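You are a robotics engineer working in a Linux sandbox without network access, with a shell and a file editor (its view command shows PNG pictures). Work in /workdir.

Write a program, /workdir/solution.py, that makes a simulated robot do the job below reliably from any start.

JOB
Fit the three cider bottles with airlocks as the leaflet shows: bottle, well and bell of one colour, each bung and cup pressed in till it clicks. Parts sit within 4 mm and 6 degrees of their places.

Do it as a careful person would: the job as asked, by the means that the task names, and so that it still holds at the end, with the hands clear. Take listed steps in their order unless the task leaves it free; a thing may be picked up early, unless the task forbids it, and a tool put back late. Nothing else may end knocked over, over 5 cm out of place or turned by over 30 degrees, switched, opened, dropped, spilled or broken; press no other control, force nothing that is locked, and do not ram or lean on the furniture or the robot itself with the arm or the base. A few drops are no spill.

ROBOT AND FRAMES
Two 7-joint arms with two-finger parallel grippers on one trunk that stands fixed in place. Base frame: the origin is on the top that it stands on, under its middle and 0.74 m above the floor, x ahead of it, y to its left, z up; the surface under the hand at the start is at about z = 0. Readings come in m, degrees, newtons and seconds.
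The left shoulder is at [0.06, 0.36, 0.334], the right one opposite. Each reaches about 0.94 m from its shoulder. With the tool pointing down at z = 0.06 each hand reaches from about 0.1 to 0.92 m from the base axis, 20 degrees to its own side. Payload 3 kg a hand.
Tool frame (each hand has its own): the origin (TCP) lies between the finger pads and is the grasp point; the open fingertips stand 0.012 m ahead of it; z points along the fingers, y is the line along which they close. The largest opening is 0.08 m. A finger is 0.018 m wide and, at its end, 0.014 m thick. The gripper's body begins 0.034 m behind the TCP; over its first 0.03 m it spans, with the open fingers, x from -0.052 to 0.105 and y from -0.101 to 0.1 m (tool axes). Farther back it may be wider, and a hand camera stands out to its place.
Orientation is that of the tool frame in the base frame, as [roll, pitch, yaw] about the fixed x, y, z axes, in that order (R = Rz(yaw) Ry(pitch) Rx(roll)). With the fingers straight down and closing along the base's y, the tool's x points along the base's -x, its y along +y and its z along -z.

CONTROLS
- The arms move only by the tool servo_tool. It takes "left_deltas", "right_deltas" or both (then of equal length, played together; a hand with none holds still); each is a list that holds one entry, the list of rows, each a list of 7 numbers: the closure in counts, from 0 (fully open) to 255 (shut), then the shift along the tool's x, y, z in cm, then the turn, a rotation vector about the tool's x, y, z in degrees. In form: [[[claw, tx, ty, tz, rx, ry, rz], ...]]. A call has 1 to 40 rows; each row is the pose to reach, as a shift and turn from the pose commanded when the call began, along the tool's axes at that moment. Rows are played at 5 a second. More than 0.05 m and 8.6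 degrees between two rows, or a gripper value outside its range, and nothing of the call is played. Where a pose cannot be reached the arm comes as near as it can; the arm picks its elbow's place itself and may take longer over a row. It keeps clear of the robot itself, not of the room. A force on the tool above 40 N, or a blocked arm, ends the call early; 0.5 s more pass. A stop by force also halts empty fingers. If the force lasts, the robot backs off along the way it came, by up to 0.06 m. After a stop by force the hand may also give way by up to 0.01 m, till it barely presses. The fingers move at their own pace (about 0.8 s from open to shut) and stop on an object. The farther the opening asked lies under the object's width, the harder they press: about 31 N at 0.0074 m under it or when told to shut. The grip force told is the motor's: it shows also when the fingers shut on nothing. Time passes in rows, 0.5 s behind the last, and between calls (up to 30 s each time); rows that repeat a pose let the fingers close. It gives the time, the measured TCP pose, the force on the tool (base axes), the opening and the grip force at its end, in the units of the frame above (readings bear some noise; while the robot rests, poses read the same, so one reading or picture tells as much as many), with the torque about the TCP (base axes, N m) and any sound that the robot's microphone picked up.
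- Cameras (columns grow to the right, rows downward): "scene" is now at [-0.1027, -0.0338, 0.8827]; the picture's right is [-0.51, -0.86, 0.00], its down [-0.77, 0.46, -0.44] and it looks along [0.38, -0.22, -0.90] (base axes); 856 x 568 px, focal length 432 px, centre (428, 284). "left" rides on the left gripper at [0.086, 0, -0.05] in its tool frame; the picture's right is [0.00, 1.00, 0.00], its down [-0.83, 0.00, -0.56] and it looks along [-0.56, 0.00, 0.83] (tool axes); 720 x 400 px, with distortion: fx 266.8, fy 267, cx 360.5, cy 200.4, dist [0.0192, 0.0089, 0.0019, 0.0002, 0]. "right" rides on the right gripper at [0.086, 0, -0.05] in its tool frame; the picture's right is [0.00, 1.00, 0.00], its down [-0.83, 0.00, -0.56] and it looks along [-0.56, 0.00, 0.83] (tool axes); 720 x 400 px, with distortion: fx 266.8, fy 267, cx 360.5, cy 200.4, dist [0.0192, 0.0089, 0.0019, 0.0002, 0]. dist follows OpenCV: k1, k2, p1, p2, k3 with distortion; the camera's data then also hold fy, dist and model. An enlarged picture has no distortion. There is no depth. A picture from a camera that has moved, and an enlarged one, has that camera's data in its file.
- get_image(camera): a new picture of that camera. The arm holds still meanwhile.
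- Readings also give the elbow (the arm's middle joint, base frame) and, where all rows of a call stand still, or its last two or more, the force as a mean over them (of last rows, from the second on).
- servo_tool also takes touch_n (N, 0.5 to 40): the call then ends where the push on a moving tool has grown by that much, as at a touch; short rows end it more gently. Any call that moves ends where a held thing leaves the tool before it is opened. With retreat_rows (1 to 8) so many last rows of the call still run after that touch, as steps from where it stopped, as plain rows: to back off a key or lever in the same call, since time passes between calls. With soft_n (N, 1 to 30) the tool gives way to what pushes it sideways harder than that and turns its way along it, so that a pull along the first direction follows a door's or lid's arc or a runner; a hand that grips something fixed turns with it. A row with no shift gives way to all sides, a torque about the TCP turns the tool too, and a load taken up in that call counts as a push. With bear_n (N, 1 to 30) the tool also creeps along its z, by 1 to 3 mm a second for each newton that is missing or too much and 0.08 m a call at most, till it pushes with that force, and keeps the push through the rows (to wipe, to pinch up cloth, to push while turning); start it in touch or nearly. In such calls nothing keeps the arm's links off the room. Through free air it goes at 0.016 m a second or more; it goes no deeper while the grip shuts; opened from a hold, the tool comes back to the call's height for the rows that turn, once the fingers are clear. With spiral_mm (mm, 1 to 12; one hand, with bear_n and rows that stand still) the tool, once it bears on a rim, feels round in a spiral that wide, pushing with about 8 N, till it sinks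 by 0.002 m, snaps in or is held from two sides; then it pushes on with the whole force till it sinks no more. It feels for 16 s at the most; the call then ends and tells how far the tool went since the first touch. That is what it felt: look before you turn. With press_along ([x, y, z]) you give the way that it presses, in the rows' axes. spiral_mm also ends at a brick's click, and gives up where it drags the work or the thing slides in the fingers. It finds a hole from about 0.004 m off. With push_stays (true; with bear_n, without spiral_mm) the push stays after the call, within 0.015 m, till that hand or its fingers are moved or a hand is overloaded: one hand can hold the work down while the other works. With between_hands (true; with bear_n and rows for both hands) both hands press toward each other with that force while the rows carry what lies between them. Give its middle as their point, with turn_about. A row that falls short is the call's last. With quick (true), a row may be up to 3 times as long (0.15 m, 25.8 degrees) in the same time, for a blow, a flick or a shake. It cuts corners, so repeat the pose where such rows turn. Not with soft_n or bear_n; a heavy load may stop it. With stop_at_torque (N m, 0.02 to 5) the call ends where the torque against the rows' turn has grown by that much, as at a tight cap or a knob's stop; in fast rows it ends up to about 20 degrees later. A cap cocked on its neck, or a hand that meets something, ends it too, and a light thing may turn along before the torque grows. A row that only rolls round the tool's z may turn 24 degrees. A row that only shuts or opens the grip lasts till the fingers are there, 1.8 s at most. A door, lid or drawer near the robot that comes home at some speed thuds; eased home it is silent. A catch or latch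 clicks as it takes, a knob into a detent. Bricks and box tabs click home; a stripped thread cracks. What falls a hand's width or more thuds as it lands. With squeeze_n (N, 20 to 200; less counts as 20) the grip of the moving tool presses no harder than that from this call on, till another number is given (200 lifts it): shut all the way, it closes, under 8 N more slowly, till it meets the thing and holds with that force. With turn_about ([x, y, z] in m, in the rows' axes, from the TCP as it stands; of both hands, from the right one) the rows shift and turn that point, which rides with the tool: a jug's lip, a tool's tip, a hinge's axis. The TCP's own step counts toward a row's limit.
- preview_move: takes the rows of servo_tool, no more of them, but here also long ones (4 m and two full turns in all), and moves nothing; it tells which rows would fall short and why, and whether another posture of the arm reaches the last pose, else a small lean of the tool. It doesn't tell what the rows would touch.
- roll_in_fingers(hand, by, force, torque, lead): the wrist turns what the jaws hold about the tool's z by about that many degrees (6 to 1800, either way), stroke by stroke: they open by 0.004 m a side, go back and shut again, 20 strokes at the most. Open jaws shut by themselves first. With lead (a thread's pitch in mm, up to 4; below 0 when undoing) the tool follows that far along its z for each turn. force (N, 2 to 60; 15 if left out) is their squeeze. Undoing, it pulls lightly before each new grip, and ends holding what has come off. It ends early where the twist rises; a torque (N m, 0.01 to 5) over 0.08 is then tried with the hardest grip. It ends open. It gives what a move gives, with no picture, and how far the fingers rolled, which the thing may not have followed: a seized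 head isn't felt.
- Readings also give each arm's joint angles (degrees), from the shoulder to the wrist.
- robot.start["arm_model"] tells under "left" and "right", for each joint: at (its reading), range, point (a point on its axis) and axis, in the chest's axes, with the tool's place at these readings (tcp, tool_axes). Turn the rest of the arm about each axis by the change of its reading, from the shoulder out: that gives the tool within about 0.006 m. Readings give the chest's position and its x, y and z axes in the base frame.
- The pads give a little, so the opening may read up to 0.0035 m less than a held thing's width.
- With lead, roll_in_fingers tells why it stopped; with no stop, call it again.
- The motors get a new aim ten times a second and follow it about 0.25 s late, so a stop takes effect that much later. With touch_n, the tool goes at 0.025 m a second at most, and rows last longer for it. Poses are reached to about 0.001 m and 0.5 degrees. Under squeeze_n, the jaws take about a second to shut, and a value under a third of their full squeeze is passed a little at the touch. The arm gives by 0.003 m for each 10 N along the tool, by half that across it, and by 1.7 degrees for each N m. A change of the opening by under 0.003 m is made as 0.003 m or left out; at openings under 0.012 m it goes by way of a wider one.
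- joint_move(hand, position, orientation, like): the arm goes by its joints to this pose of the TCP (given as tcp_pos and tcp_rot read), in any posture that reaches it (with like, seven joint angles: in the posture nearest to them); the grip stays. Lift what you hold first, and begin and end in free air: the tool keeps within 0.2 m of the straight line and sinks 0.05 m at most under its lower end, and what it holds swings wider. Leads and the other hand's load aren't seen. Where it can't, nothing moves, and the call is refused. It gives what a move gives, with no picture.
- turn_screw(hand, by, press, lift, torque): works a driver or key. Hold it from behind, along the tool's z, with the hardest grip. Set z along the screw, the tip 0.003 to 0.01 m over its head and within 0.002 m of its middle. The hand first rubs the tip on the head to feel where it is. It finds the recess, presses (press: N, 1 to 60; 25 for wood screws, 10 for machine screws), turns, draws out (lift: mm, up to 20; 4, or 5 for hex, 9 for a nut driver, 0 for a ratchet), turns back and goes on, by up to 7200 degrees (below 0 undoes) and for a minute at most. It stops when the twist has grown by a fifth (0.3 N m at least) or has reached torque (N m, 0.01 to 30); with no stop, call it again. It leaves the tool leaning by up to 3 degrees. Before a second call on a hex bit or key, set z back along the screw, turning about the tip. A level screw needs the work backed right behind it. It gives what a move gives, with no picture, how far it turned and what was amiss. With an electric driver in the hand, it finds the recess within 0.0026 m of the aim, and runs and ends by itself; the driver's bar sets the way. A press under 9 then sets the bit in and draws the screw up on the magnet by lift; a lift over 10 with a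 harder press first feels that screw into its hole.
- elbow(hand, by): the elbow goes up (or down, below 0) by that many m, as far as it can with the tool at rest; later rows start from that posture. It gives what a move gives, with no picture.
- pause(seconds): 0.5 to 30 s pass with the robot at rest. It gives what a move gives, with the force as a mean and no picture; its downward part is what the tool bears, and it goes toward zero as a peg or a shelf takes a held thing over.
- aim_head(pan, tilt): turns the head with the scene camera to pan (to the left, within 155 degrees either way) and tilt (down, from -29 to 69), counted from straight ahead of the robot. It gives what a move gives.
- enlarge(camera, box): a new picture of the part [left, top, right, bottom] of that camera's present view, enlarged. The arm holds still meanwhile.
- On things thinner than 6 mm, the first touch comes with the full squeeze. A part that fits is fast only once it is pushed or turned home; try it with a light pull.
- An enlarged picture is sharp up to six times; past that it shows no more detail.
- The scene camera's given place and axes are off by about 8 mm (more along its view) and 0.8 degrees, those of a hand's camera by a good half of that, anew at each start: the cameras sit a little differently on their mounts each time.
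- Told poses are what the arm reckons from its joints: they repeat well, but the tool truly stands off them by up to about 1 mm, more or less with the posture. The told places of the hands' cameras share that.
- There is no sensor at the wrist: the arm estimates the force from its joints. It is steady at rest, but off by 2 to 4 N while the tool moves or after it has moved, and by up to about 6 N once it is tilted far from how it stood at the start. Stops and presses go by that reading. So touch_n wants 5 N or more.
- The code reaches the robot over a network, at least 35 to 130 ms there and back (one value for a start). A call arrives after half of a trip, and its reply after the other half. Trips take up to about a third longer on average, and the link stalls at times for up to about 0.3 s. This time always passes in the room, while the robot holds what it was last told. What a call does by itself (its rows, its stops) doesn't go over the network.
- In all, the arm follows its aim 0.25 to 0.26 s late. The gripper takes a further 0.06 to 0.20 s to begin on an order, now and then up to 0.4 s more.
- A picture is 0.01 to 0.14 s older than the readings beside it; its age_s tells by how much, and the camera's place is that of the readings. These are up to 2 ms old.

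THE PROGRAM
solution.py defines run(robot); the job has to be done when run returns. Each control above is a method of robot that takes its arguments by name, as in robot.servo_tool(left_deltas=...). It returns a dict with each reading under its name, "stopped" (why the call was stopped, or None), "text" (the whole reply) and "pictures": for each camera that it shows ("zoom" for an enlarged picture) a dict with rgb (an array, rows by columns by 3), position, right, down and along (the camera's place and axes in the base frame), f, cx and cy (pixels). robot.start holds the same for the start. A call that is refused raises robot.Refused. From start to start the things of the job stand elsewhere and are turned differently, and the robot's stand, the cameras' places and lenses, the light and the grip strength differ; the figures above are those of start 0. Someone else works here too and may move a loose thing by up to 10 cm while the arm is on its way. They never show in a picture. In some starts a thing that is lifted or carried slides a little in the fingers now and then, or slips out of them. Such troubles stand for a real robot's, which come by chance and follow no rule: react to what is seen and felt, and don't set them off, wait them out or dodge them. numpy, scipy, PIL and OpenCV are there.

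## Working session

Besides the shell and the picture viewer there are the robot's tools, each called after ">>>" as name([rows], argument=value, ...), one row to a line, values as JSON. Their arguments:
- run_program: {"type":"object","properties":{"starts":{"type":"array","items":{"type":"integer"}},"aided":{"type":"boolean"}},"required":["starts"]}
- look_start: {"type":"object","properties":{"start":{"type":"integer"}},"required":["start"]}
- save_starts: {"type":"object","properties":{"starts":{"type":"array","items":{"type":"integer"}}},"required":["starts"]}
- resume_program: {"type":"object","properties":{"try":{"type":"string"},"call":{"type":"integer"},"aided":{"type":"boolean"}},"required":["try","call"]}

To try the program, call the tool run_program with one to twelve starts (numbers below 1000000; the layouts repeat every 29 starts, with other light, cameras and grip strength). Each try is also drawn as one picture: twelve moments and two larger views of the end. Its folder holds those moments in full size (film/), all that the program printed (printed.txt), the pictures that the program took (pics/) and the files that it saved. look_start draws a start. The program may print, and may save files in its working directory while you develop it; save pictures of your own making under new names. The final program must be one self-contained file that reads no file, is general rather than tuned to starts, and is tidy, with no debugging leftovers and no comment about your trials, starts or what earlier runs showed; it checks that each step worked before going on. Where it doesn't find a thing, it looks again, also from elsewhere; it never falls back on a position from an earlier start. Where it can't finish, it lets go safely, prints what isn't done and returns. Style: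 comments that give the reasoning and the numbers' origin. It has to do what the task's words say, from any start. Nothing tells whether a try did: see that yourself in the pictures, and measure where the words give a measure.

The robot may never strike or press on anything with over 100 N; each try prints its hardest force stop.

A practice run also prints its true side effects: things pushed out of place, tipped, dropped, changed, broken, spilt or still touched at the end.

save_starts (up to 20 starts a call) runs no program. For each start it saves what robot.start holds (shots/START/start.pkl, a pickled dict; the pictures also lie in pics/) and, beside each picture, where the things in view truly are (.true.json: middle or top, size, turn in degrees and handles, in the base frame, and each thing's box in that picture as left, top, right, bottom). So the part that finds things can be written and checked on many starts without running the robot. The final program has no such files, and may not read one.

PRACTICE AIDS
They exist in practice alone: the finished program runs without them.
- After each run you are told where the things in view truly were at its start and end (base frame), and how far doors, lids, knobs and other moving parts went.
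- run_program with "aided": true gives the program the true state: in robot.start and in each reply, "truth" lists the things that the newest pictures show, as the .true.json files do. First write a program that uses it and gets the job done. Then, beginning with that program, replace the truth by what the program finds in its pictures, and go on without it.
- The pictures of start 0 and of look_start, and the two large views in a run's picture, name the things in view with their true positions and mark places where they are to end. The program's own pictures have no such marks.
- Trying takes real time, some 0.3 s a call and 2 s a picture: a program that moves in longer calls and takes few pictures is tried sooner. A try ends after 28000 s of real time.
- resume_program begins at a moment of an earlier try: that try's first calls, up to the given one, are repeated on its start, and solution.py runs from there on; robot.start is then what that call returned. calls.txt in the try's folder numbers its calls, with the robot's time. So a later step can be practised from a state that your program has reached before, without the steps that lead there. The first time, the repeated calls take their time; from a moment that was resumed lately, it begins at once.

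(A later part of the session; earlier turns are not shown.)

```bash
cd /workdir && cat src/e_search.py
```

```text
# ---------------------------------------------------------------- finding things
def find_flat(kind, views, name, inside, outside, centre, half, yaws):
    """The leaflet or the board: tries a grid of places and turns for the one at which the pictures have
    the named colour at its points inside and not at those just outside, then fits the best few."""
    places, scores = grid(centre, half, 0.012), []
    probes = np.array([inside, outside])
    for yaw in yaws:
        points = places.reshape(-1, 1, 3) + probes.reshape(-1, 3) @ turn(UP, yaw).T
        seen = np.array([view.likeness(name, points) for view in views]).reshape(len(views), -1, 2, len(inside))
        contrast = np.clip(seen[:, :, 0] - seen[:, :, 1], -0.5, 0.5)
        scores.append(mean_seen(contrast).mean(-1).reshape(places.shape[:2]))
    found = []
    for spot in peaks(np.max(scores, 0), 4, 3, 0.05):
        yaw = yaws[np.argmax(np.array(scores)[(slice(None), *spot)])]
        found.append(fit(Thing(kind, pose(turn(UP, yaw), places[spot])), views, (0.01, 0.005, 0.0025, 0.0012), STANDING))
    return max(found, key=lambda f: f[1], default=(None, 0.0))


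def find_leaflet(views, rack):
    """By the white margin of its face, along the foot and up both sides."""
    (foot, _, top), half = SOLIDS["leaflet"][0][0].outline, SOLIDS["leaflet"][0][0].half
    inside = [(foot[0] + 0.008, y, 0.012) for y in np.linspace(-0.19, 0.19, 12)]
    outside = [(foot[0] - 0.014, y, 0) for _, y, _ in inside]
    for way, (x, z) in itertools.product((1, -1), np.linspace(foot, top, 8)[1:-1]):
        inside.append((x, way * (half - 0.012), z))
        outside.append((x, way * (half + 0.014), z))
    return find_flat("leaflet", views, "white", inside, outside, [0.58, rack.centre[1], 0], (0.16, 0.5),
                     np.arange(-40, 41, 5))


def find_board(views, rack):
    """By the colour of its wood along its rim. It is square, so its sockets tell which way round it lies."""
    inside, outside = (np.concatenate([np.array([(x, y, BOARD_TOP) for y in np.linspace(-0.09, 0.09, 6)]) @ turn(UP, a).T
                                       for a in range(0, 360, 90)]) for x in (0.103, 0.128))
    board, support = find_flat("board", views, "board", inside, outside, [0.33, rack.centre[1], 0], (0.2, 0.58),
                               np.arange(-42, 43, 6))
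    if board is None:
        return None, 0.0
    return max((fit(board.moved(board.T @ pose(turn(UP, a), np.zeros(3))), views, (0.0012,), STANDING)
                for a in range(0, 360, 90)), key=lambda f: f[1])


def disc(radius):
    return cv2.getStructuringElement(cv2.MORPH_ELLIPSE, (2 * round(radius) + 1,) * 2)


CELL = 0.002  # of the grids on which colours are compared with shapes


def paint(view, name, points, hiders):
    """View.likeness on a grid, with the wooden things left unhidden. The cups are of clear plastic: they count
    by how much lighter they are than the ground, which is what is left once all narrower than 50 mm is
    rubbed out. Off the wood only the table counts as ground, or a strip of it would pass for a cup."""
    upright = [thing for thing in hiders if thing.kind not in ("rack", "board")]
    if name != "white":
        return view.likeness(name, points, upright)
    above = []
    for covers in (hiders, upright):
        values = view.likeness(name, points, covers)
        ground = cv2.erode(cv2.medianBlur(np.nan_to_num(values, nan=9), 5), disc(0.025 / CELL))
        above.append(values - cv2.dilate(np.where(ground < 9, ground, -9), disc(0.025 / CELL)))
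    return ramp(np.where(np.isnan(above[0]), above[1], above[0]), 0.05, 0.2) * (1 - view.likeness("vivid", points))


def paint_of(kind, colour):
    if (kind, colour) == ("bottle", "yellow"):
        return "yellow label"
    return colour or {"bung": "bung", "cup": "white"}[kind]


def label_at(colour, views, places, axis=UP):
    """How well a bottle's label at each of the places (n, 3) accounts for its colour: on the side that faces
    the camera, and neither beside nor below that. A view from the side shows more of it, and counts more."""
    on = [(0.029 * math.cos(a), 0.029 * math.sin(a), z) for a in np.linspace(-1.2, 1.2, 7) for z in (-0.019, 0.019)]
    off = [(0, y, z) for y in (-0.038, 0.038) for z in (-0.019, 0.019)] + [(0.029, y, -0.055) for y in (-0.01, 0.01)]
    total, weights = 0.0, 0.1
    for view in views:
        y = unit(np.cross(axis, view.eye - places))
        x = np.cross(y, axis)
        points = places[:, None] + np.array(on + off) @ np.stack([x, y, 0 * x + axis], 1)
        seen = view.likeness(paint_of("bottle", colour), points).T
        weight = np.minimum((unit(view.eye - places) * x).sum(1), 0.5) * np.isfinite(seen[:len(on)]).mean(0)
        total, weights = total + weight * (mean_seen(seen[:len(on)]) - mean_seen(seen[len(on):])), weights + weight
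    return total / weights


def label_spots(colour, views, centre, half):
    """Places at which the views agree on the label of a standing bottle."""
    points = grid([*centre[:2], LABEL], half, 0.006)
    score = label_at(colour, views, points.reshape(-1, 3)).reshape(points.shape[:2])
    return [points[spot] for spot in peaks(score, 6, 10, 0.1)]


# How a part, or a toppled bottle's label, shows as a blob: the heights that it may have, its radius, how far
# apart two of them lie at least, and how many are worth a closer look.
BLOBS = {"bottle": ((0.045, 0.065), 0.018, 0.05, 2), "bung": ((0.02, 0.036), 0.009, 0.024, 10),
         "cup": ((0.02, 0.036), 0.009, 0.036, 10), "bell": ((0.02, 0.038, 0.054), 0.009, 0.036, 4)}


def spots(kind, colour, views, centre, half, hiders):
    """Places at which the views agree on a blob of the part's colour."""
    (heights, radius, apart, count), scores = BLOBS[kind], []
    for z in heights:
        points = grid([*centre[:2], z], half, CELL)
        seen = np.array([paint(view, paint_of(kind, colour), points, hiders) for view in views])
        sight = np.minimum(np.isfinite(seen).sum(0) / min(2, len(views)), 1)
        blob = (np.exp(mean_seen(np.log(seen + 0.1))) - 0.1) * sight
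        near, far = (cv2.GaussianBlur(blob, (0, 0), r / CELL) / (cv2.GaussianBlur(sight, (0, 0), r / CELL) + 0.1)
                     for r in (radius, 3.1 * radius))
        scores.append(near - 0.8 * far)
    return [np.r_[points[spot][:2], heights[np.argmax([score[spot] for score in scores])]]
            for spot in peaks(np.max(scores, 0), apart / CELL, count, 0.05)]


def ring_of(tilt, count):
    return [turn(UP, 360 * k / count) @ turn([0, 1, 0], tilt) @ UP for k in range(count)]


# Directions that a part's axis may have, some 20 degrees apart.
AXES = np.array([axis for tilt, count in ((0, 1), (30, 9), (50, 14), (68, 18), (90, 18), (110, 18), (130, 14),
                                           (155, 7), (180, 1)) for axis in ring_of(tilt, count)])
TURNS = np.array([pointing(axis) for axis in AXES])
SKINS = {kind: SOLIDS[kind][0][0].skin(0.0022) for kind in ("bottle", "bung", "cup", "bell")}


def silhouette_scores(part, turns, centres, views, hiders):
    """How much more of its colour the views show within the part's silhouette than round it (at best 1),
    for each of the turns (n, 3, 3) with its middle at each of the centres (n, m, 3)."""
    spot, size, stray = centres.mean((0, 1)), 24, 16 if centres.shape[1] > 1 else 0
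    skins = (SKINS[part.kind] - part.middle) @ np.swapaxes(turns, 1, 2)
    each, total = np.arange(len(turns))[:, None], np.zeros(centres.shape[:2])
    for view in views:
        # All is drawn on a plane through the spot, square to the line of sight.
        R, distance = pointing(unit(spot - view.eye)), np.linalg.norm(spot - view.eye)

        def cells(offsets):
            p = offsets @ R
            return np.rint(p[..., :2] * distance / (distance + p[..., 2:]) / CELL).astype(int)

        seen = paint(view, paint_of(part.kind, part.colour), spot + grid(np.zeros(3), 40 * CELL, CELL) @ R.T, hiders)
        seen = np.nan_to_num(seen, nan=0.35)[40 - size - stray:41 + size + stray, 40 - size - stray:41 + size + stray]
        uv = np.clip(cells(skins) + size, 3, 2 * size - 3)
        inside = np.zeros((len(turns), 2 * size + 1, 2 * size + 1), np.uint8)
        inside[each, uv[..., 1], uv[..., 0]] = 1
        inside = cv2.morphologyEx(inside.reshape(-1, 2 * size + 1), cv2.MORPH_CLOSE, disc(1))
        band = cv2.dilate(inside, disc(3)) - inside
        inside, band = (mask.reshape(len(turns), -1).astype(np.float32) for mask in (inside, band))
        kernels = inside / inside.sum(1, keepdims=True) - band / band.sum(1, keepdims=True)
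        windows = np.lib.stride_tricks.sliding_window_view(seen, (2 * size + 1,) * 2)
        scores = (kernels @ windows.reshape(-1, kernels.shape[1]).T).reshape(len(turns), *windows.shape[:2])
        uv = np.clip(cells(centres - spot) + stray, 0, 2 * stray)
        total += scores[each, uv[..., 1], uv[..., 0]] / len(views)
    return total


def guesses(part, views, spot, hiders):
    """The few likeliest ways in which the part may lie near the spot, from its silhouette in every direction."""
    # It lies on the table, on the board or rack, or leans with one end on them.
    heights = np.array([0, 0.008, 0.016]) - ((SKINS[part.kind] - part.middle) @ TURNS[:, 2].T).min(0)[:, None]
    centres = grid(spot * [1, 1, 0], 0.016, CELL).reshape(-1, 3) + heights[..., None, None] * UP
    centres = centres.reshape(len(AXES), -1, 3)
    scores, out = silhouette_scores(part, TURNS, centres, views, hiders), []
    for k in np.argsort(-scores.max(1)):
        likely = scores[k].max() > max(0.15, scores.max() - 0.15)
        if likely and len(out) < 4 and all(angle_between(AXES[k], other.axis) > 35 for other in out):
            out.append(part.moved(pose(TURNS[k], centres[k, scores[k].argmax()] - TURNS[k] @ part.middle)))
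    return out


def best_views(views, point, radius, count):
    """The sharpest views of the point, each from a direction of its own."""
    corners = point + radius * np.array([(0, 0, 0), (1, 0, 0), (-1, 0, 0), (0, 1, 0), (0, -1, 0)])
    chosen = []
    for view in sorted(views, key=lambda v: v.pixel(point)):
        if view.shows(corners).sum() >= 4 and all(angle_between(view.eye - point, v.eye - point) > 4 for v in chosen):
            chosen.append(view)
    return chosen[:count]


# The tilts at which a part lies still on flat ground.
RESTS = {"bottle": (0, 90), "bung": (0, 65, 90, 180), "bell": (0, 77, 128, 180), "cup": (90, 180)}


def tilted(part, tilt):
    """The part turned about its middle till its axis has that tilt from the vertical."""
    hinge = np.cross(UP, part.axis + [1e-6, 0, 0])
    R = turn(hinge, tilt - angle_between(UP, part.axis))
    return part.moved(pose(R, part.centre - R @ part.centre) @ part.T)


def lowest(part):
    return apply(part.T, SKINS[part.kind])[:, 2].min()


# The tilts from which a part may be set down: upright if the hand can, else such that it comes to lie on its side.
SET_DOWN = {"bottle": [(0,)], "bung": [(0,), (90, 110)], "bell": [(0,), (77, 92)], "cup": [(90,)]}


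def rest_goal(part, spot, tilts):
    """The goal of setting the part down at the spot with one of the tilts, facing any way."""
    poses = []
    for tilt, yaw in itertools.product(tilts, range(0, 360, 20)):
        for flip in (0, 180) if tilt else (0,):
            R = turn(UP, yaw) @ turn([0, 1, 0], tilt) @ turn(UP, flip)
            T = pose(R, spot - R @ part.middle)
            poses.append(shifted(T, (spot[2] + 0.0005 - lowest(part.moved(T))) * UP))
    return Goal(np.array(poses), 0.07)


def refine(part, views, things, others=()):
    """Fits a part freely, and again as it would rest on the table or the wood. The pictures tell height and
    tilt less well than that, so the second fit is taken unless they clearly speak against it."""
    if part.kind == "bottle" and not part.toppled:
        return fit(part, views, (0.002, 0.001, 0.0007), STANDING, others)
    free, support = fit(part, views, (0.002, 0.0012, 0.0007), (0.005, 0.005, 0.005, 15, 15, 15), others)
    tilt = angle_between(UP, free.axis)
    rest = tilted(free, min(RESTS[part.kind], key=lambda t: abs(t - tilt)))
    under = [thing.kind for thing in things if thing.distance(rest.centre[None] * [1, 1, 0] + 0.007 * UP)[0] < 0]
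    drop = (RACK_TOP if "rack" in under else BOARD_TOP if "board" in under else 0) - lowest(rest)
    if angle_between(rest.axis, free.axis) < 22 and abs(drop) < 0.012:
        rest, rest_support = fit(rest.moved(shifted(rest.T, drop * UP)), views, (0.002, 0.0012, 0.0007),
                                 (0.005, 0.005, 0.0003, 0.2, 0.2, 15), others)
        if rest_support > 0.95 * support:
            return rest, max(support, rest_support)
    return free, support


def standing(bottle, views, spot, hiders):
    """The one guess for a bottle that stands at the spot."""
    return [fit(bottle, views, (0.008, 0.004), STANDING)[0]]


def fallen(bottle, views, spot, hiders):
    """The few likeliest ways in which a bottle may lie, or lean on something, at a spot of its colour. That may
    be anywhere along its body, as the cider can have the colour of the label."""
    found = []
    for R, height in itertools.product(TURNS[(AXES[:, 2] < 0.9) & (AXES[:, 2] > -0.4)], (0.025, 0.05, 0.075, 0.1)):
        guess = bottle.moved(pose(R, spot - height * R[:, 2]))
        guess = guess.moved(shifted(guess.T, (0.004 - lowest(guess)) * UP))
        guess = fit(guess, views[:2], (0.006, 0.003), (0.01, 0.01, 0.004, 8, 8, 8))[0]
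        if guess.toppled and lowest(guess) > -0.01:
            found.append(fit(guess, views[:2], (0.0015,), (0.004, 0.004, 0.004, 3, 3, 3)))
    return [guess for guess, _ in sorted(found, key=lambda f: -f[1])[:6]]


def steady(part, things):
    """Whether the part could stay as it is: its weight lies over the points at which it touches the table or the
    things. The bounds allow for the 3 to 8 mm by which a fit from afar may be off."""
    skin = apply(part.T, SKINS[part.kind])
    gap = np.min([skin[:, 2]] + [thing.distance(skin) for thing in things
                                 if thing.distance(part.centre[None])[0] < part.radius + 0.01], 0)
    if abs(gap.min()) > 0.009:
        return False
    support = cv2.convexHull(np.float32(1000 * skin[gap < max(gap.min(), 0) + 0.004, :2]))
    return cv2.pointPolygonTest(support, (1000 * skin.mean(0)[:2]).tolist(), True) > -6


def colour_match(part, views, hiders):
    """How well the part accounts for the colours in the views, from 0 to 1."""
    if part.kind == "bottle":
        return np.clip(4 * label_at(part.colour, views, apply(part.T, [LABEL * UP]), part.axis)[0], 0, 1)
    return max(silhouette_scores(part, part.T[None, :3, :3], part.centre[None, None], views, hiders)[0, 0], 0) ** 0.5


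def clash(a, b):
    """Whether two parts claim the same room."""
    cores = [apply(p.T, np.outer(np.linspace(0.3, 0.85, 5) * p.size[2], UP)) for p in (a, b)]
    return cdist(*cores).min() < 0.3 * (a.size[0] + b.size[0])


PARTS = [(kind, colour) for kind in ("bottle", "bell") for colour in COLOURS] + [("bung", None), ("cup", None)] * 3
# Scores that count as a find: about midway between what a part gets and what its look-alikes do.
SURE = {"bottle": 0.47, "bell": 0.3, "bung": 0.3, "cup": 0.2}

# The share of its lines that a close view bears out while a part is still in its place.
TRACKED = {"bottle": 0.45, "bell": 0.45, "bung": 0.45, "cup": 0.4}
# The share of a held part's lines that a good fit finds; the glass and the clear plastic show fewer.
HELD = {"bottle": 0.5, "bell": 0.5, "bung": 0.5, "cup": 0.35}
# The share that tells a part on its seat from what the stack's other lines give by chance.
PRESENT = {"bottle": 0.42, "bell": 0.55, "bung": 0.55, "cup": 0.55}


class Table:
    """What is known of the things on the table."""

    def __init__(self, rack, colours, leaflet, board):
        self.rack, self.colours, self.fixed = rack, colours, [rack, leaflet, board, *FEET]
        self.loose = []
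        self.seated = {}  # by kind and by the colour of the well

    @property
    def leaflet(self):
        return self.fixed[1]

    @property
    def board(self):
        return self.fixed[2]

    @property
    def parts(self):
        return self.loose + list(self.seated.values())

    def missing(self):
        names = list(PARTS)
        for part in self.parts:
            names.remove((part.kind, part.colour))
        return names

    @property
    def step(self):
        """The kind of part whose turn it is, or None when all are fitted."""
        return next((kind for kind in ORDER if self.vacant(kind)), None)

    def lacking(self):
        """Whether the step cannot go on: none of its parts is in sight, or a bottle may stand unseen in the way."""
        if self.step == "bottle":
            return any(kind == "bottle" for kind, _ in self.missing())
        return self.step and all(part.kind != self.step for part in self.loose)

    def suspects(self):
        """By the colour of the well: the missing parts of this step, on the seats that they may have dropped onto."""
        kind = self.step
        parts = {colour: Thing(kind, self.seat(kind, colour)[0], None if kind in PUSH_FITS else colour)
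                 for colour in (self.vacant(kind) if kind else ())}
        return {colour: part for colour, part in parts.items() if (kind, part.colour) in self.missing()}

    def hiders(self):
        return self.fixed + [part for part in self.parts if part.kind == "bottle"]

    def admits(self, part):
        """Whether there is room for the part where it seems to be. A well can pass for the label of a bottle,
        but that bottle would stand in the wood."""
        skin = apply(part.T, SKINS[part.kind])
        sunk = any((wood.distance(skin) < -0.003).mean() > 0.02 for wood in (self.rack, self.board))
        return not (sunk and part.kind == "bottle") and not any(clash(part, other) for other in self.parts)

    def follow(self, views):
        """The leaflet and the board stand loose, and a falling part may have pushed them."""
        for thing in (self.leaflet, self.board):
            pushed, support = fit(thing, views, (0.01, 0.005, 0.0025, 0.0012), STANDING)
            if support > max(0.55, fit(thing, views, (0.0012,), STANDING)[1] + 0.2):
                self.fixed[self.fixed.index(thing)] = pushed

    def identify(self, kind, colour, views, spot, guesser, known=None):
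        """The part as it most likely lies at the spot, and how well the views bear that out (0 to 1).
        known is how it lay when last seen, which gets the benefit of the doubt."""
        views, hiders, best = best_views(views, spot, 0.03, 4), self.hiders(), (None, 0.0)
        part = Thing(kind, pose(np.eye(3), spot * [1, 1, 0]), colour)
        for guess in guesser(part, views, spot, hiders) + [known] * bool(known) if views else ():
            part, support = refine(guess, views, self.fixed)
            score = support * colour_match(part, views, hiders) * (1.15 if guess is known else 1)
            score *= 1 if steady(part, self.fixed + self.parts) else 0.5
            best = max(best, (part, score), key=lambda found: found[1])
        return best

    def search(self, views, centre, half, upset=False):
        """Looks in the views for the missing parts, within half (along x and y) of the centre; with upset, for
        toppled bottles too."""
        wide = [view for view in views if view.wide]
        for kind, colour in dict.fromkeys(self.missing()):
            leads = [(spot, standing) for spot in label_spots(colour, wide, centre, half)] if kind == "bottle" else []
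            if kind != "bottle" or upset:
                leads += [(spot, fallen if kind == "bottle" else guesses)
                          for spot in spots(kind, colour, wide, centre, half, self.hiders())]
            found = [self.identify(kind, colour, views, *lead) for lead in leads]
            for part, score in sorted(found, key=lambda f: -f[1]):
                if score > SURE[kind] and (kind, colour) in self.missing() and self.admits(part):
                    self.loose.append(part)

    def well(self, colour):
        """The middle of that well's floor."""
        return apply(self.rack.T, [0, (self.colours.index(colour) - 1) * WELL_PITCH, RACK_TOP])

    def seat(self, kind, colour):
        """The pose that a part of that kind has to take at the well of that colour, and the part under it."""
        if kind == "bottle":
            return pose(np.eye(3), self.well(colour)), None
        under = ORDER[ORDER.index(kind) - 1]
        base = self.seated.get((under, colour)) or Thing(under, self.seat(under, colour)[0])
        # What is home stands upright, at a height that follows from the sizes.
        height = self.seat(under, colour)[0][2, 3] + base.size[2] - DEPTHS[kind]
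        return pose(np.eye(3), [*apply(base.T, base.size[2] * UP)[:2], height]), base

    def measure(self, kind, colour, views, held=None, foot=None):
        """Fits a part that is taken to sit on its seat, or to have its foot where given; the other seated parts
        and a held one may hide some of it. A bottle has 2 mm of play in its well, but stands flat there."""
        others = [self.rack] + [p for name, p in self.seated.items() if name != (kind, colour)] + [held] * bool(held)
        part = self.seated[kind, colour]
        leeway = (0.0015, 0.0015, 0.0003, 0.2, 0.2, 1) if kind == "bottle" else (0.0012, 0.0012, 0.001, 0.7, 0.7, 1)
        foot = [*part.T[:2, 3], self.seat(kind, colour)[0][2, 3]] if foot is None else foot
        return fit(part.moved(pose(np.eye(3), foot)), views, (0.0015, 0.001, 0.0005), leeway, others)

    def vacant(self, kind):
        """The wells at which a part of that kind is still to be fitted."""
        return [colour for colour in COLOURS if (kind, colour) not in self.seated]

    def room(self, part, colour):
        """How far the part lies from where the bottle of that colour is to stand."""
        return Thing("bottle", self.seat("bottle", colour)[0]).distance(apply(part.T, SKINS[part.kind])).min()

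    def in_well(self, part):
        return any(self.room(part, colour) < 0.006 for colour in self.vacant("bottle"))

    def without(self, parts):
        table = copy.copy(self)
        table.loose = [part for part in self.loose if part not in parts]
        return table

    def goal(self, kind, colour):
        T, base = self.seat(kind, colour)
        return Goal(spun(T, 15), DEPTHS[kind] + HOVER, base)

    def foreseen(self, part, T):
        """The table as it will be once the steps before the part's are done, with the part at the pose T."""
        step = ORDER.index(part.kind)
        table = self.without([p for p in self.loose if p is part or ORDER.index(p.kind) < step])
        table.loose.append(part.moved(T))
        table.seated = {(kind, colour): Thing(kind, self.seat(kind, colour)[0])
                        for kind in ORDER[:step] for colour in COLOURS} | self.seated
        return table

    def elbow_room(self, part, points):
        """For each other thing, and each bottle as it is to stand: how far the points lie from it, as a share of
        what a hand needs to take a part there every way."""
        things = self.fixed + self.parts + [Thing("bottle", self.seat("bottle", colour)[0]) for colour in COLOURS]
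        return np.array([POST.distance(points) / 0.13] + [thing.distance(points) / (0.13 if thing.size[2] > 0.1 else 0.075)
                                                          for thing in things if thing is not part])

    def shifts(self, part):
        """The ways in which the part can slide along its ground to a roomier place, the best first."""
        skin, found = apply(part.T, SKINS[part.kind][::4]), []
        things = [thing for thing in self.fixed + self.parts + [POST] if thing is not part]
        least = [min(thing.distance(skin).min(), 0) - 0.002 for thing in things]
        for way in ring_of(90, 48):
            for k in range(1, 12):
                if any(thing.distance(skin + 0.01 * k * way).min() < d for thing, d in zip(things, least)):
                    break
                found += [0.01 * k * way] * (k in (3, 5, 8, 11))
        found = np.array([np.zeros(3)] + found)
        crowding = (np.maximum(1 - self.elbow_room(part, part.centre + found), 0) ** 2).sum(0)
        return [found[k] for k in np.argsort(crowding) if crowding[k] < crowding[0] - 0.05]

    def push_goal(self, stick, flip, part, sweep):
        """The goal of holding the stick, upright or turned over by flip (degrees), behind the part and 6 mm over
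        its ground, so that it can push the part by the sweep; or None. It keeps as near the middle as it can."""
        way, skin = unit(sweep), apply(part.T, SKINS[part.kind])
        behind = skin.mean(0) + way * (((skin - skin.mean(0)) @ way).min() - 0.008)
        things = [thing for thing in self.fixed + self.parts + [POST] if thing not in (stick, part)]
        for aside in (0, 0.005, -0.005, 0.01, -0.01):
            poses = []
            for axis in [UP, *ring_of(12, 8), *ring_of(24, 8)]:
                R = pointing(axis) @ turn([1, 0, 0], flip)
                points = SKINS[stick.kind][::4] @ R.T
                end, upper = (points[points[:, 2] < points[:, 2].min() + height] for height in (0.012, np.ptp(skin[:, 2])))
                if (upper @ way).max() > (end @ way).max() + 0.001:
                    continue  # what overhangs the part would pin it down
                foot = behind + aside * np.cross(UP, way) - end.mean(0) - way * ((end - end.mean(0)) @ way).max()
                foot[2] = skin[:, 2].min() + 0.006 - end[:, 2].min()
                path = np.concatenate([points + foot + share * sweep for share in np.linspace(0, 1, 7)])
                if min(thing.distance(path).min() for thing in things) > 0.003:
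                    poses += list(spun(pose(R, foot), 15))
            if poses:
                return Goal(np.array(poses), 0.07, None, sweep, part)
        return None

    def free_spots(self, part, sides=SIDES):
        """Places for those arms to set a part down, the best first: roomy now and once the bottles are in, and
        near the rack; for a bung that has to be pinched out of a well, as near as may be. The bounds keep them
        within the stretch of table that the parts are laid out on, and well away from its edges."""
        points = grid([0.32, self.rack.centre[1], 0.03], (0.16, 0.5), 0.01)
        room = self.elbow_room(part, points.reshape(-1, 3)).min(0).reshape(points.shape[:2])
        anchor, pull = (part, 3) if part.kind == "bung" and self.in_well(part) else (self.rack, 0.6)
        score = np.minimum(room, 1) - pull * np.linalg.norm(points - anchor.centre, axis=-1) - 9 * (room < 0.55)
        # An arm reaches 0.92 m with its fingers down, and about 0.75 m whichever way they point.
        found = {spot for side in sides
                 for spot in peaks(score - 9 * (np.linalg.norm(points - BASE[side], axis=-1) > 0.75), 8, 5, -3)}
        return [points[spot] * [1, 1, 0] for spot in sorted(found, key=lambda spot: -score[spot])]
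```

```bash
cd /workdir && cat src/f_robot.py; sed -n 1,300p src/g_job.py
```

```text
# ---------------------------------------------------------------- one arm
class Trouble(Exception):
    """A step did not go as planned; near is where a part that it lost was last."""

    def __init__(self, text, near=None):
        super().__init__(text)
        self.near = near


class Refusal(Trouble):
    """The robot has refused a call, and nothing has moved."""


# The hand camera in tool axes (right, down, along; place), its picture's size and focal length.
CAMERA = pose(np.array([[0, 1, 0], unit([-0.83, 0, -0.56]), unit([-0.56, 0, 0.83])]).T, [0.086, 0, -0.05])
WIDTH, HEIGHT, FOCAL = 720, 400, 267
TOUCH = 8  # N: clear of the 2 to 6 N by which the arm's estimate is off


def euler(R):
    """Roll, pitch and yaw in degrees, in a form that holds with the pitch at 90 degrees too."""
    yaw = math.atan2(R[1, 0], R[0, 0])
    R = turn(UP, -math.degrees(yaw)) @ R
    return [math.degrees(a) for a in (math.atan2(-R[1, 2], R[1, 1]), math.atan2(-R[2, 0], R[0, 0]), yaw)]


class Arm:
    def __init__(self, robot, side, readings):
        self.robot, self.side, self.readings = robot, side, readings
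        self.claw = 0
        self.hold = None  # how the fingers took their part
        self.load = None  # that part, with its pose in tool axes as last measured
        self.clicks = 0  # heard so far
        self.mount = np.eye(4)  # how the camera truly stands off its told pose
        self.grey = np.ones(3, np.float32)  # the tint that grey has in its pictures

    def read(self, name):
        return np.array(self.readings[f"{self.side}_{name}"], float)

    @property
    def T(self):
        return pose(Rotation.from_euler("xyz", self.read("tcp_rot"), degrees=True).as_matrix(), self.read("tcp_pos"))

    @property
    def q(self):
        return self.read("joint angles")

    @property
    def opening(self):
        return float(self.read("gripper_width"))

    @property
    def force(self):
        return self.read("contact_force")

    @property
    def carried(self):
        """The held part, with its pose in the base frame."""
        return self.load.moved(self.T @ self.load.T)

    @property
    def hand(self):
        return hand_balls(self.opening, self.load)

    @property
    def gripping(self):
        """Whether the fingers press, and not on each other: nothing here is thinner than a cup's stem, 8 mm."""
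        return self.opening > 0.004 and self.read("grip_force") > 1.0

    def ask(self, control, **arguments):
        try:
            return getattr(self.robot, control)(**arguments)
        except self.robot.Refused as refusal:
            raise Refusal(f"{control} is refused for the {self.side} arm: {refusal}") from None

    def call(self, control, **arguments):
        """A call that moves the arm. It keeps the readings, and notices clicks and the loss of a held part."""
        reply = self.ask(control, **arguments)
        self.readings.update(reply)
        self.clicks += bool(re.search("^heard.*(snap|click)", reply["text"], re.MULTILINE))
        if self.load and not self.gripping:
            part, self.load = self.carried, None
            raise Trouble(f"the {part} has slipped from the fingers", part.centre)
        return reply

    def rows(self, T, step):
        """servo_tool's rows for a straight line to the pose T; 7 degrees a row is within its limit."""
        D = np.linalg.inv(self.T) @ T
        shift, twist = D[:3, 3], Rotation.from_matrix(D[:3, :3]).as_rotvec(degrees=True)
        count = min(40, 1 + int(max(np.linalg.norm(shift) / step, np.linalg.norm(twist) / 7)))
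        rows = [[self.claw] + (np.r_[shift * 100, twist] * (i + 1) / count).tolist() for i in range(count)]
        return {f"{self.side}_deltas": [rows]}

    def glide(self, T, step=0.025, **options):
        return self.call("servo_tool", **self.rows(T, step), **options)

    def rise(self, height, step=0.015, **options):
        return self.glide(shifted(self.T, height * UP), step, **options)

    def press(self, force, floor):
        """Pushes straight down, step by step, till a click is heard, the push has grown to that force or the
        TCP is at the height floor; then takes the push off. The arm gives by 0.15 mm a newton or more, so a
        step of that size cannot overshoot."""
        top, rest, clicks, sent = self.T[2, 3], self.force[2], self.clicks, 0.0
        while self.clicks == clicks and self.force[2] - rest < force and self.T[2, 3] > floor and sent < 0.03:
            step = np.clip((force + 1 - self.force[2] + rest) * 0.00015, 0.001, 0.003)
            sent += step
            if self.rise(-step)["stopped"]:
                return
        self.rise(sent - (top - self.T[2, 3]))

    def creep(self, T, touch=TOUCH + 4):
        """A straight move among things: it must be in reach, and must not meet anything. Rows of 3 mm keep
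        the push small in the quarter second that a stop takes."""
        if "every row is in reach" not in self.ask("preview_move", **self.rows(T, 0.02))["text"]:
            raise Trouble(f"the {self.side} arm cannot move straight on")
        reply = self.glide(T, 0.003, touch_n=touch)
        if np.linalg.norm(self.T[:3, 3] - T[:3, 3]) > 0.003:
            raise Trouble(f"the {self.side} hand was held up: {reply['stopped']}")
        return reply

    def stay(self, **options):
        return self.call("servo_tool", **{f"{self.side}_deltas": [[[self.claw] + [0] * 6] * 2]}, **options)

    def grip(self, opening):
        self.claw = int(round(255 * (1 - min(opening, FULL_OPEN) / FULL_OPEN)))
        return self.call("servo_tool", **{f"{self.side}_deltas": [[[self.claw] + [0] * 6]]})

    def close_on(self, hold):
        """Closes the fingers for that hold, and tells whether they have met what they should."""
        if hold.pinch:
            # The fingertips feel their way down to the well's rim and keep a hair above it. They close only
            # 2.5 mm on the rubber, which gives about 4 N: a harder grip squeezes it out.
            self.rise(-0.0045, 0.001, touch_n=6)
            self.rise(0.0003)
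            self.grip(hold.width - 0.0025)
        else:
            self.grip(0)
        # Rubber gives by a quarter, and a part that is taken by a corner may turn to a narrower width.
        return self.gripping and 0.35 * hold.width < self.opening < hold.width + 0.004

    def swing(self, goal):
        """Moves the joints in a straight line to the goal. joint_move keeps to the posture asked only
        over short ways, hence the steps of at most 18 degrees and 0.12 m."""
        start, done, stride = self.q, 0.0, 1.0
        way = frames(self.side, np.linspace(start, goal, 12))[:, 6, :3, 3]
        length = max(travel(start, goal) / 18, np.linalg.norm(np.diff(way, axis=0), axis=1).sum() / 0.12, 0.01)
        while done < 1:
            ahead = done + (1 - done) / math.ceil((1 - done) * length / stride)
            q = start + ahead * (goal - start)
            T = frames(self.side, q)[6]
            try:
                reply = self.call("joint_move", hand=self.side, position=T[:3, 3].tolist(),
                                  orientation=euler(T[:3, :3]), like=q.tolist())
            except Refusal:
                if stride > 0.3:
                    stride /= 2
                    continue
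                # Over so short a way, a straight line of the tool is much the same.
                reply = self.creep(T)
            elbows = frames(self.side, [q, self.q])[:, 3, :3, 3]
            if reply["stopped"] or np.linalg.norm(elbows[0] - elbows[1]) > 0.08:
                raise Trouble(f"the {self.side} arm did not arrive as planned")
            done = ahead + 1e-9

    def picture(self, box):
        """The part of the hand camera's view in the box; enlarged pictures are free of distortion."""
        return self.ask("enlarge", camera=self.side, box=[float(v) for v in box])["pictures"]["zoom"]

    def box_round(self, point, radius):
        """The box, of the picture's own shape, that holds a sphere."""
        x, y, z = apply(np.linalg.inv(self.T @ CAMERA), point)
        z = max(z, 0.03)
        half = np.clip(FOCAL * radius * math.hypot(y, z) / z ** 2, HEIGHT / 12, HEIGHT / 2)
        half = np.array([half * WIDTH / HEIGHT, half])
        middle = np.clip([WIDTH / 2 + FOCAL * x / z, HEIGHT / 2 + FOCAL * y / z], half, [WIDTH, HEIGHT] - half)
        return np.r_[middle - half, middle + half]


def looking(eye, target, rolls):
    """Tool poses that show the target from the eye, in the middle of the part of the picture that the
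    fingers leave free (10 degrees above its centre). At roll 0 the picture's down is away from the robot."""
    along = unit(np.subtract(target, eye))
    right = unit(np.cross([1.0, 0, 0], along))
    R = np.stack([right, np.cross(along, right), along], 1)
    return np.array([pose(R @ turn(UP, roll) @ turn([1, 0, 0], -10), eye) for roll in rolls]) @ np.linalg.inv(CAMERA)


# ---------------------------------------------------------------- the job
# Where things may stand while they are not yet seen: bottles anywhere, the leaflet at the far side.
SOLIDS["unseen"] = [at(Prism([(0, 0), (800, 0), (800, 270), (500, 270), (420, 170), (0, 170)], 2400))]
UNSEEN = Thing("unseen", np.eye(4))
WHOLE = (0, 0, WIDTH, HEIGHT)
PRESS = 30  # N: more than the 25 N that a push fit may need, less than the 40 N at which the robot stops
# This near its seat, a part has found its hole: a push fit is then 6 mm in, a bottle 18 mm.
ENTERED = {"bottle": 0.012, "bung": 0.009, "cup": 0.009, "bell": 0.005}
AWKWARD = 7.0  # a move that costs more than this is made in two, by way of a free spot, if that can be done
DESPERATE = 12.0  # a move that costs this much is so cramped, or has failed so often, that a push may do better
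# How a part may have shifted in the fingers: along the tool's x and z (m), and about its y (degrees).
SLIPS = ([(0.006 * math.cos(a), 0.006 * math.sin(a), 0) for a in np.arange(8) * math.pi / 4]
         + [(0.012, 0, 0), (-0.012, 0, 0), (0, 0.012, 0)] + [(0, 0, a) for a in (-40, -25, -12, 12, 25, 40)])


class Job:
    def __init__(self, robot):
        readings = dict(robot.start)
        self.robot, self.table = robot, None
        self.arms = {side: Arm(robot, side, readings) for side in SIDES}
        self.active = self.arms["left"]
        self.failed = {side: [] for side in SIDES}  # tool poses that have gone wrong
        self.passed = []  # places of parts near the rack that may stay there while the bottles go in

    # ------------------------------------------------------------ moving about
    def other(self, arm):
        return self.arms[SIDES[1 - SIDES.index(arm.side)]]

    def scope(self, arm):
        other, table = self.other(arm), self.table
        things = table.fixed + table.parts if table else [*FEET, UNSEEN]
        if table and not arm.load:
            things += list(table.suspects().values()) + [UNSEEN] * (table.step == "bottle" and table.lacking())
        return Scope(arm.side, things, Balls(body_balls(other.side, other.q, other.hand)), self.failed[arm.side])

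    def scopes(self, table):
        """For planning: each arm's scope with the other one parked."""
        return [Scope(side, table.fixed + table.parts, Balls(body_balls(other, PARKED, hand_balls(FULL_OPEN))),
                      self.failed[side], 0.3 * (side != self.active.side)) for side, other in (SIDES, SIDES[::-1])]

    def go(self, arm, *goals):
        """Takes the arm round the obstacles to the first of the postures to which there is a way, with a
        bottle that is upright kept so. Returns that posture's number."""
        upright = arm.load.axis if arm.load and arm.load.kind == "bottle" and not arm.carried.toppled else None
        for number, goal in enumerate(goals):
            route = self.scope(arm).route(arm.q, goal, arm.hand, upright)
            if route:
                for posture in route:
                    arm.swing(posture)
                return number
        raise Trouble(f"no way is found for the {arm.side} arm")

    def park(self, arm):
        if travel(arm.q, PARKED) > 15:
            self.go(arm, PARKED)

    def use(self, arm):
        """Parks the other arm, so that this one has the table to itself."""
        self.park(self.other(arm))
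        self.active = arm

    # ------------------------------------------------------------ looking
    def look(self, arm, box=WHOLE, depth=np.inf):
        """A view with the robot's own body blanked out, as far as that lies within depth of the camera."""
        body = np.concatenate([POST.balls] + [body_balls(a.side, a.q, hand_balls(a.opening))
                                              for a in self.arms.values()])
        near = np.linalg.norm(body[:, :3] - (arm.T @ CAMERA)[:3, 3], axis=1) - body[:, 3] < depth
        return View(arm.picture(box), arm, body[near])

    def look_at(self, arm, point, radius):
        return self.look(arm, arm.box_round(point, radius), np.linalg.norm(point - (arm.T @ CAMERA)[:3, 3]) + radius)

    def aim_camera(self, arm, eye, target, roll=0, spread=30):
        """Brings the arm's camera to the eye, turned within spread of the roll. Tells whether it could."""
        self.use(arm)
        rolls, scope = roll + np.arange(-spread, spread + 1, 15), self.scope(arm)
        T = looking(eye, target, rolls)
        index, cost, (q,) = scope.reach(T)
        cost = cost + abs(rolls[index] - roll) / spread + travel(q, arm.q) / 150
        cost = cost + shortfall(scope.hand_gap(T, arm.hand)[index], 0.02, 0.04)
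        if np.isfinite(cost).any():
            self.go(arm, *q[np.argsort(cost)[:min(3, np.isfinite(cost).sum())]])
        return np.isfinite(cost).any()

    def overlook(self, target, eye):
        """Views of the stretch of table round the target, by whichever arm can bring its camera to the eye."""
        for arm in sorted(self.arms.values(), key=lambda a: abs(BASE[a.side][1] - eye[1]) - 0.3 * (a is self.active)):
            if self.aim_camera(arm, eye, target, spread=90):
                return [self.look(arm), self.look_at(arm, target, 0.12)]
        return []

    def survey(self):
        """Finds the rack, sets both cameras by it, and finds everything else."""
        left, right = self.arms.values()
        found = None
        for y in (0.05, 0.3, -0.2):
            if not found and self.aim_camera(left, [0.3, y, 0.58], [0.28, y, 0]):
                views = [self.look(left)]
                left.grey = right.grey = grey_of(views[0])
                found = find_wells(views[0], [0.3, y], (0.25, 0.6))
        if not found:
            raise Trouble("the rack is not to be seen")
        rack, colours = found
        middle = rack.centre
        # From 0.58 m up, two stands for each arm cover the table. Two more, turned a quarter either way above
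        # the rack, tell a camera's shift on its mount from its turn.
        for arm, way in ((left, 1), (right, -1)):
            first = len(views)
            for x, y in ((0.24, middle[1] + 0.38 * way), (0.36, middle[1] + 0.13 * way)):
                if self.aim_camera(arm, [x, y, 0.58], [0.28, y, 0]):
                    views += [self.look(arm, box) for box in (WHOLE, (180, 0, 540, 200), (180, 100, 540, 300))]
                    arm.grey = grey_of(views[first])
            for roll in (-75, 75):
                if self.aim_camera(arm, middle + turn(UP, -roll) @ [0.06, 0, 0.34], middle, roll, 45):
                    views.append(self.look_at(arm, middle, 0.17))
        rack = calibrate(rack, views)
        self.table = Table(rack, colours, *(self.spot_flat(find, rack, views) for find in (find_leaflet, find_board)))
        self.table.search(views, [0.3, middle[1]], (0.32, 0.64))

    def spot_flat(self, find, rack, views):
        """The leaflet or the board. While it is not found, views from other stands are added."""
        for stand in (None, (0.2, 0.0), (0.4, -0.3), (0.4, 0.3)):
            if stand:
                x, y = stand[0], rack.centre[1] + stand[1]
                views += self.overlook(np.array([0.37, y, 0]), np.array([x, y, 0.6]))
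            thing, support = find([view for view in views if view.wide], rack)
            if support > 0.42:
                return fit(thing, views, (0.0012, 0.0007), STANDING)[0]
        raise Trouble("the leaflet or the board is not to be seen")

    def hunt(self, near, twist):
        """Looks for missing parts until they are found: on the seats and near the given place first, then along
        the foot of the leaflet, which hides pale cups from the survey, then over the whole table. Each place
        is seen from two sides, which the twist (degrees) turns from one hunt to the next."""
        table = self.table
        if near is not None:
            self.recount(near)
        places = [] if near is None else [near * [1, 1, 0]]
        places += [apply(table.leaflet.T, [-0.12, y, 0]) for y in (0.1, -0.1)]
        places += [np.array([x, table.rack.centre[1] + y, 0]) for y in (-0.2, -0.5, 0.1, 0.4) for x in (0.4, 0.17)]
        for place in places:
            if table.missing():
                views = [view for offset in ([0.05, 0.07, 0.42], [0.02, -0.07, 0.46])
                         for view in self.overlook(place, place + turn(UP, twist) @ offset)]
                table.follow(views)
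                table.search(views, place, (0.2, 0.3), upset=True)
        self.recount()

    def recount(self, near=None):
        """A part may have dropped onto a seat: onto one near where it was lost or, if it is nowhere else, onto any."""
        for colour, part in self.table.suspects().items():
            if colour in self.table.suspects() and (near is None or math.dist(near[:2], part.centre[:2]) < 0.06):
                self.table.seated[part.kind, colour] = part
                with contextlib.suppress(Trouble):
                    self.confirm(part.kind, colour)

    def relocate(self, part, views, afresh=False):
        """Finds the part anew in close views, and puts what lies right beside it in its true place. It is
        enough that its lines are still where they were; afresh, other ways to lie are weighed even so."""
        table = self.table
        table.loose.remove(part)
        lines = np.concatenate([np.linspace(view.eye, part.centre, 12) for view in views])
        screens = [thing for thing in table.fixed + table.parts if thing.distance(lines).min() < part.size[0] / 2]
        found, support = refine(part, views, table.fixed, screens)
        shown, whole = (sum(len(Contour(part, view, others).points) for view in views) for others in (screens, ()))
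        if shown < 0.35 * whole and not afresh:
            found = part  # so little of it shows from here that the earlier views tell more
        elif afresh or support < TRACKED[part.kind]:
            guesser = standing if part.kind == "bottle" else guesses
            other, score = table.identify(part.kind, part.colour, views, part.centre, guesser, found)
            if score > SURE[part.kind] and table.admits(other):
                found = other
            elif support < TRACKED[part.kind]:
                raise Trouble(f"the {part} is no longer where it was", part.centre)
        for things, play in ((table.loose, 4), (table.fixed, 0.5)):
            for k, thing in enumerate(things):
                if thing.kind not in ("rack", "foot") and thing.distance(found.centre[None])[0] < 0.06:
                    seen, support = fit(thing, views, (0.0015, 0.0007), (0.002, 0.002, 0.0002, 0.1, 0.1, play), [found])
                    things[k] = seen if support > 0.4 else thing
        table.loose.append(found)
        return found

    def held(self, arm, view):
        """Measures how the part sits in the fingers, which squash a bung to their opening. It is taken to be
        about as it was grasped, unless the view bears out a slip clearly better: both a greater share of its
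        lines and more of them, since a part that is guessed half out of sight gets a good share cheaply."""
        squash = np.clip((arm.opening + 0.001) / arm.hold.width, 0.75, 1) if arm.load.kind == "bung" else 1
        to_base = arm.T @ np.diag([1, squash, 1, 1])
        fits = []
        for x, z, degrees in [(0, 0, 0)] + SLIPS:
            guess = arm.load.moved(to_base @ nudged(arm.hold.T, np.array([x, 0, z, 0, math.radians(degrees), 0]), PAD * UP))
            fits.append(fit(guess, [view], (0.002, 0.001, 0.0005), (0.0012, 0.0004, 0.0012, 0.7, 3, 0.7),
                            axes=arm.T[:3, :3]))
        evidence = [len(Contour(part, view).points) * (1.5 * support - 0.5) for part, support in fits]
        palm, least = apply(arm.T, PALM_BALLS[:, :3]), max(fits[0][1] + 0.08, HELD[arm.load.kind])
        slips = [k for k, (part, support) in enumerate(fits) if support > least and evidence[k] > evidence[0] + 15
                 and (part.distance(palm) - PALM_BALLS[:, 3]).min() > -0.003]
        T = np.linalg.inv(to_base) @ fits[max(slips, key=evidence.__getitem__, default=0)][0].T
        arm.load = arm.load.moved(swung(arm.hold.T, T[:3, 2], T[:3, 3]))
        if slips:
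            arm.hold = arm.hold._replace(T=arm.load.T)

    def look_in_hand(self, arm, beyond=0.0):
        """Measures the held part in a view that reaches that far beyond its foot, and returns the view."""
        part = arm.carried
        view = self.look_at(arm, part.centre - part.axis * beyond / 2, (part.size[2] + beyond) / 2 + 0.015)
        self.held(arm, view)
        return view

    # ------------------------------------------------------------ picking up
    def pick(self, arm, part, stance):
        """Closes in on the part, looking at it from three distances, since it may be moved meanwhile."""
        self.use(arm)
        arm.grip(stance.opening)
        self.go(arm, stance.back)
        T, views, entry = stance.T, [], arm.T
        try:
            for back, radius in ((BACK, 0.08), (0.035, 0.05), (0.0, 0.045)):
                if views:
                    arm.creep(shifted(T, -back * T[:3, 2]), TOUCH + 4 * (back > 0))
                views = views[-1:] + [self.look_at(arm, part.centre, radius + part.size[2] / 4)]
                before, part = part, self.relocate(part, views[-1:], afresh=len(views) == 1)
                if len(views) > 1 and np.linalg.norm(part.centre - before.centre) < 0.006:
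                    part = self.relocate(part, views)
                T, opening = self.reaim(arm, part, stance.hold, T, 0.004 if back == 0 else 0.02)
                if back and abs(opening - arm.opening) > 0.004:
                    arm.grip(opening)
            if np.linalg.norm(T[:3, 3] - arm.T[:3, 3]) > 0.0015:
                arm.creep(T, TOUCH)
            if not arm.close_on(stance.hold):
                arm.grip(opening)
                raise Trouble(f"the fingers did not close on the {part} as they should")
        except Trouble:
            arm.glide(shifted(arm.T, min((entry[:3, 3] - arm.T[:3, 3]) @ T[:3, 2], 0) * T[:3, 2]))
            raise
        self.table.loose.remove(part)
        # Along the line in which they close, the pads have set it as planned.
        T = np.linalg.inv(arm.T) @ part.T
        T[1] = stance.hold.T[1]
        arm.hold = stance.hold._replace(T=swung(stance.hold.T, T[:3, 2], T[:3, 3]))
        arm.load = part.moved(arm.hold.T)
        return part

    def reaim(self, arm, part, hold, T, allowed):
        """The grasp, and its opening, that is most like the tool pose T now that the part is seen better."""
        poses, cost, opening = picking(self.scope(arm).without(part), hold, part, 2)
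        turns = np.degrees(Rotation.from_matrix(T[:3, :3].T @ poses[:, :3, :3]).magnitude())
        k = np.argmin(cost + turns / 6)
        if np.linalg.norm(poses[k, :3, 3] - T[:3, 3]) > allowed or turns[k] > 20 or np.isinf(cost[k]):
            raise Trouble(f"the {part} lies otherwise than planned for")
        return poses[k], opening[k]

    # ------------------------------------------------------------ putting down
    def carry(self, arm, goal):
        """Takes the held part to above the goal, in a stance that suits the way it now sits in the fingers."""
        scope, hold = self.scope(arm), arm.hold._replace(T=arm.load.T)
        options = stances(scope, hold, *placing(scope, hold, goal), goal.rise, goal.sweep)
        options = sorted(options, key=lambda option: option.cost + travel(option.above, arm.q) / 250)[:6]
        return options[self.go(arm, *(option.above for option in options))]

    def let_go(self, arm, opening):
        """Opens, and backs the hand off along its fingers. Returns the part as it was left."""
        part, arm.load = arm.carried, None
        arm.grip(opening)
        arm.glide(shifted(arm.T, -BACK * arm.T[:3, 2]), 0.015)
        return part

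    def bring_down(self, arm, goal):
        """Takes the held part to 20 mm over the goal. Returns the stance, and the tool pose that has it there."""
        stance = self.carry(arm, goal)
        self.look_in_hand(arm)
        drop = lowest(arm.carried) - lowest(arm.load.moved(stance.T @ stance.hold.T))
        T = shifted(stance.T, (arm.T[2, 3] - drop - stance.T[2, 3]) * UP)
        arm.creep(shifted(T, 0.02 * UP))
        return stance, T

    def set_down(self, arm, goal):
        stance, T = self.bring_down(arm, goal)
        arm.glide(shifted(T, -0.002 * UP), 0.003, touch_n=TOUCH)
        if arm.T[2, 3] - T[2, 3] > 0.014:
            raise Trouble(f"the {arm.load} meets something before it is down")
        part = self.let_go(arm, stance.opening + 0.006)
        self.table.loose.append(part)
        self.relocate(part, [self.look_at(arm, part.centre, 0.08)], afresh=True)

    def rake(self, arm, goal, origin):
        """Pushes a part with the held one, puts that away, and finds the pushed one again. What lies about weighs
        next to nothing, so a push that can be felt means a jam, and ends the sweep."""
        _, T = self.bring_down(arm, goal)
        self.failed[arm.side].append(T)  # if another push is needed, it had better be a different one
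        self.table.loose.remove(goal.pushed)
        arm.creep(T, TOUCH)
        arm.glide(shifted(T, goal.sweep), 0.003, touch_n=TOUCH + 4)
        near = goal.pushed.centre + arm.T[:3, 3] - T[:3, 3]
        arm.rise(goal.rise)
        self.put_away(arm, origin)
        self.hunt(near, 0)

    def put_away(self, arm, origin):
        """Frees the hand: the part goes to a free spot, or back to the pose origin."""
```

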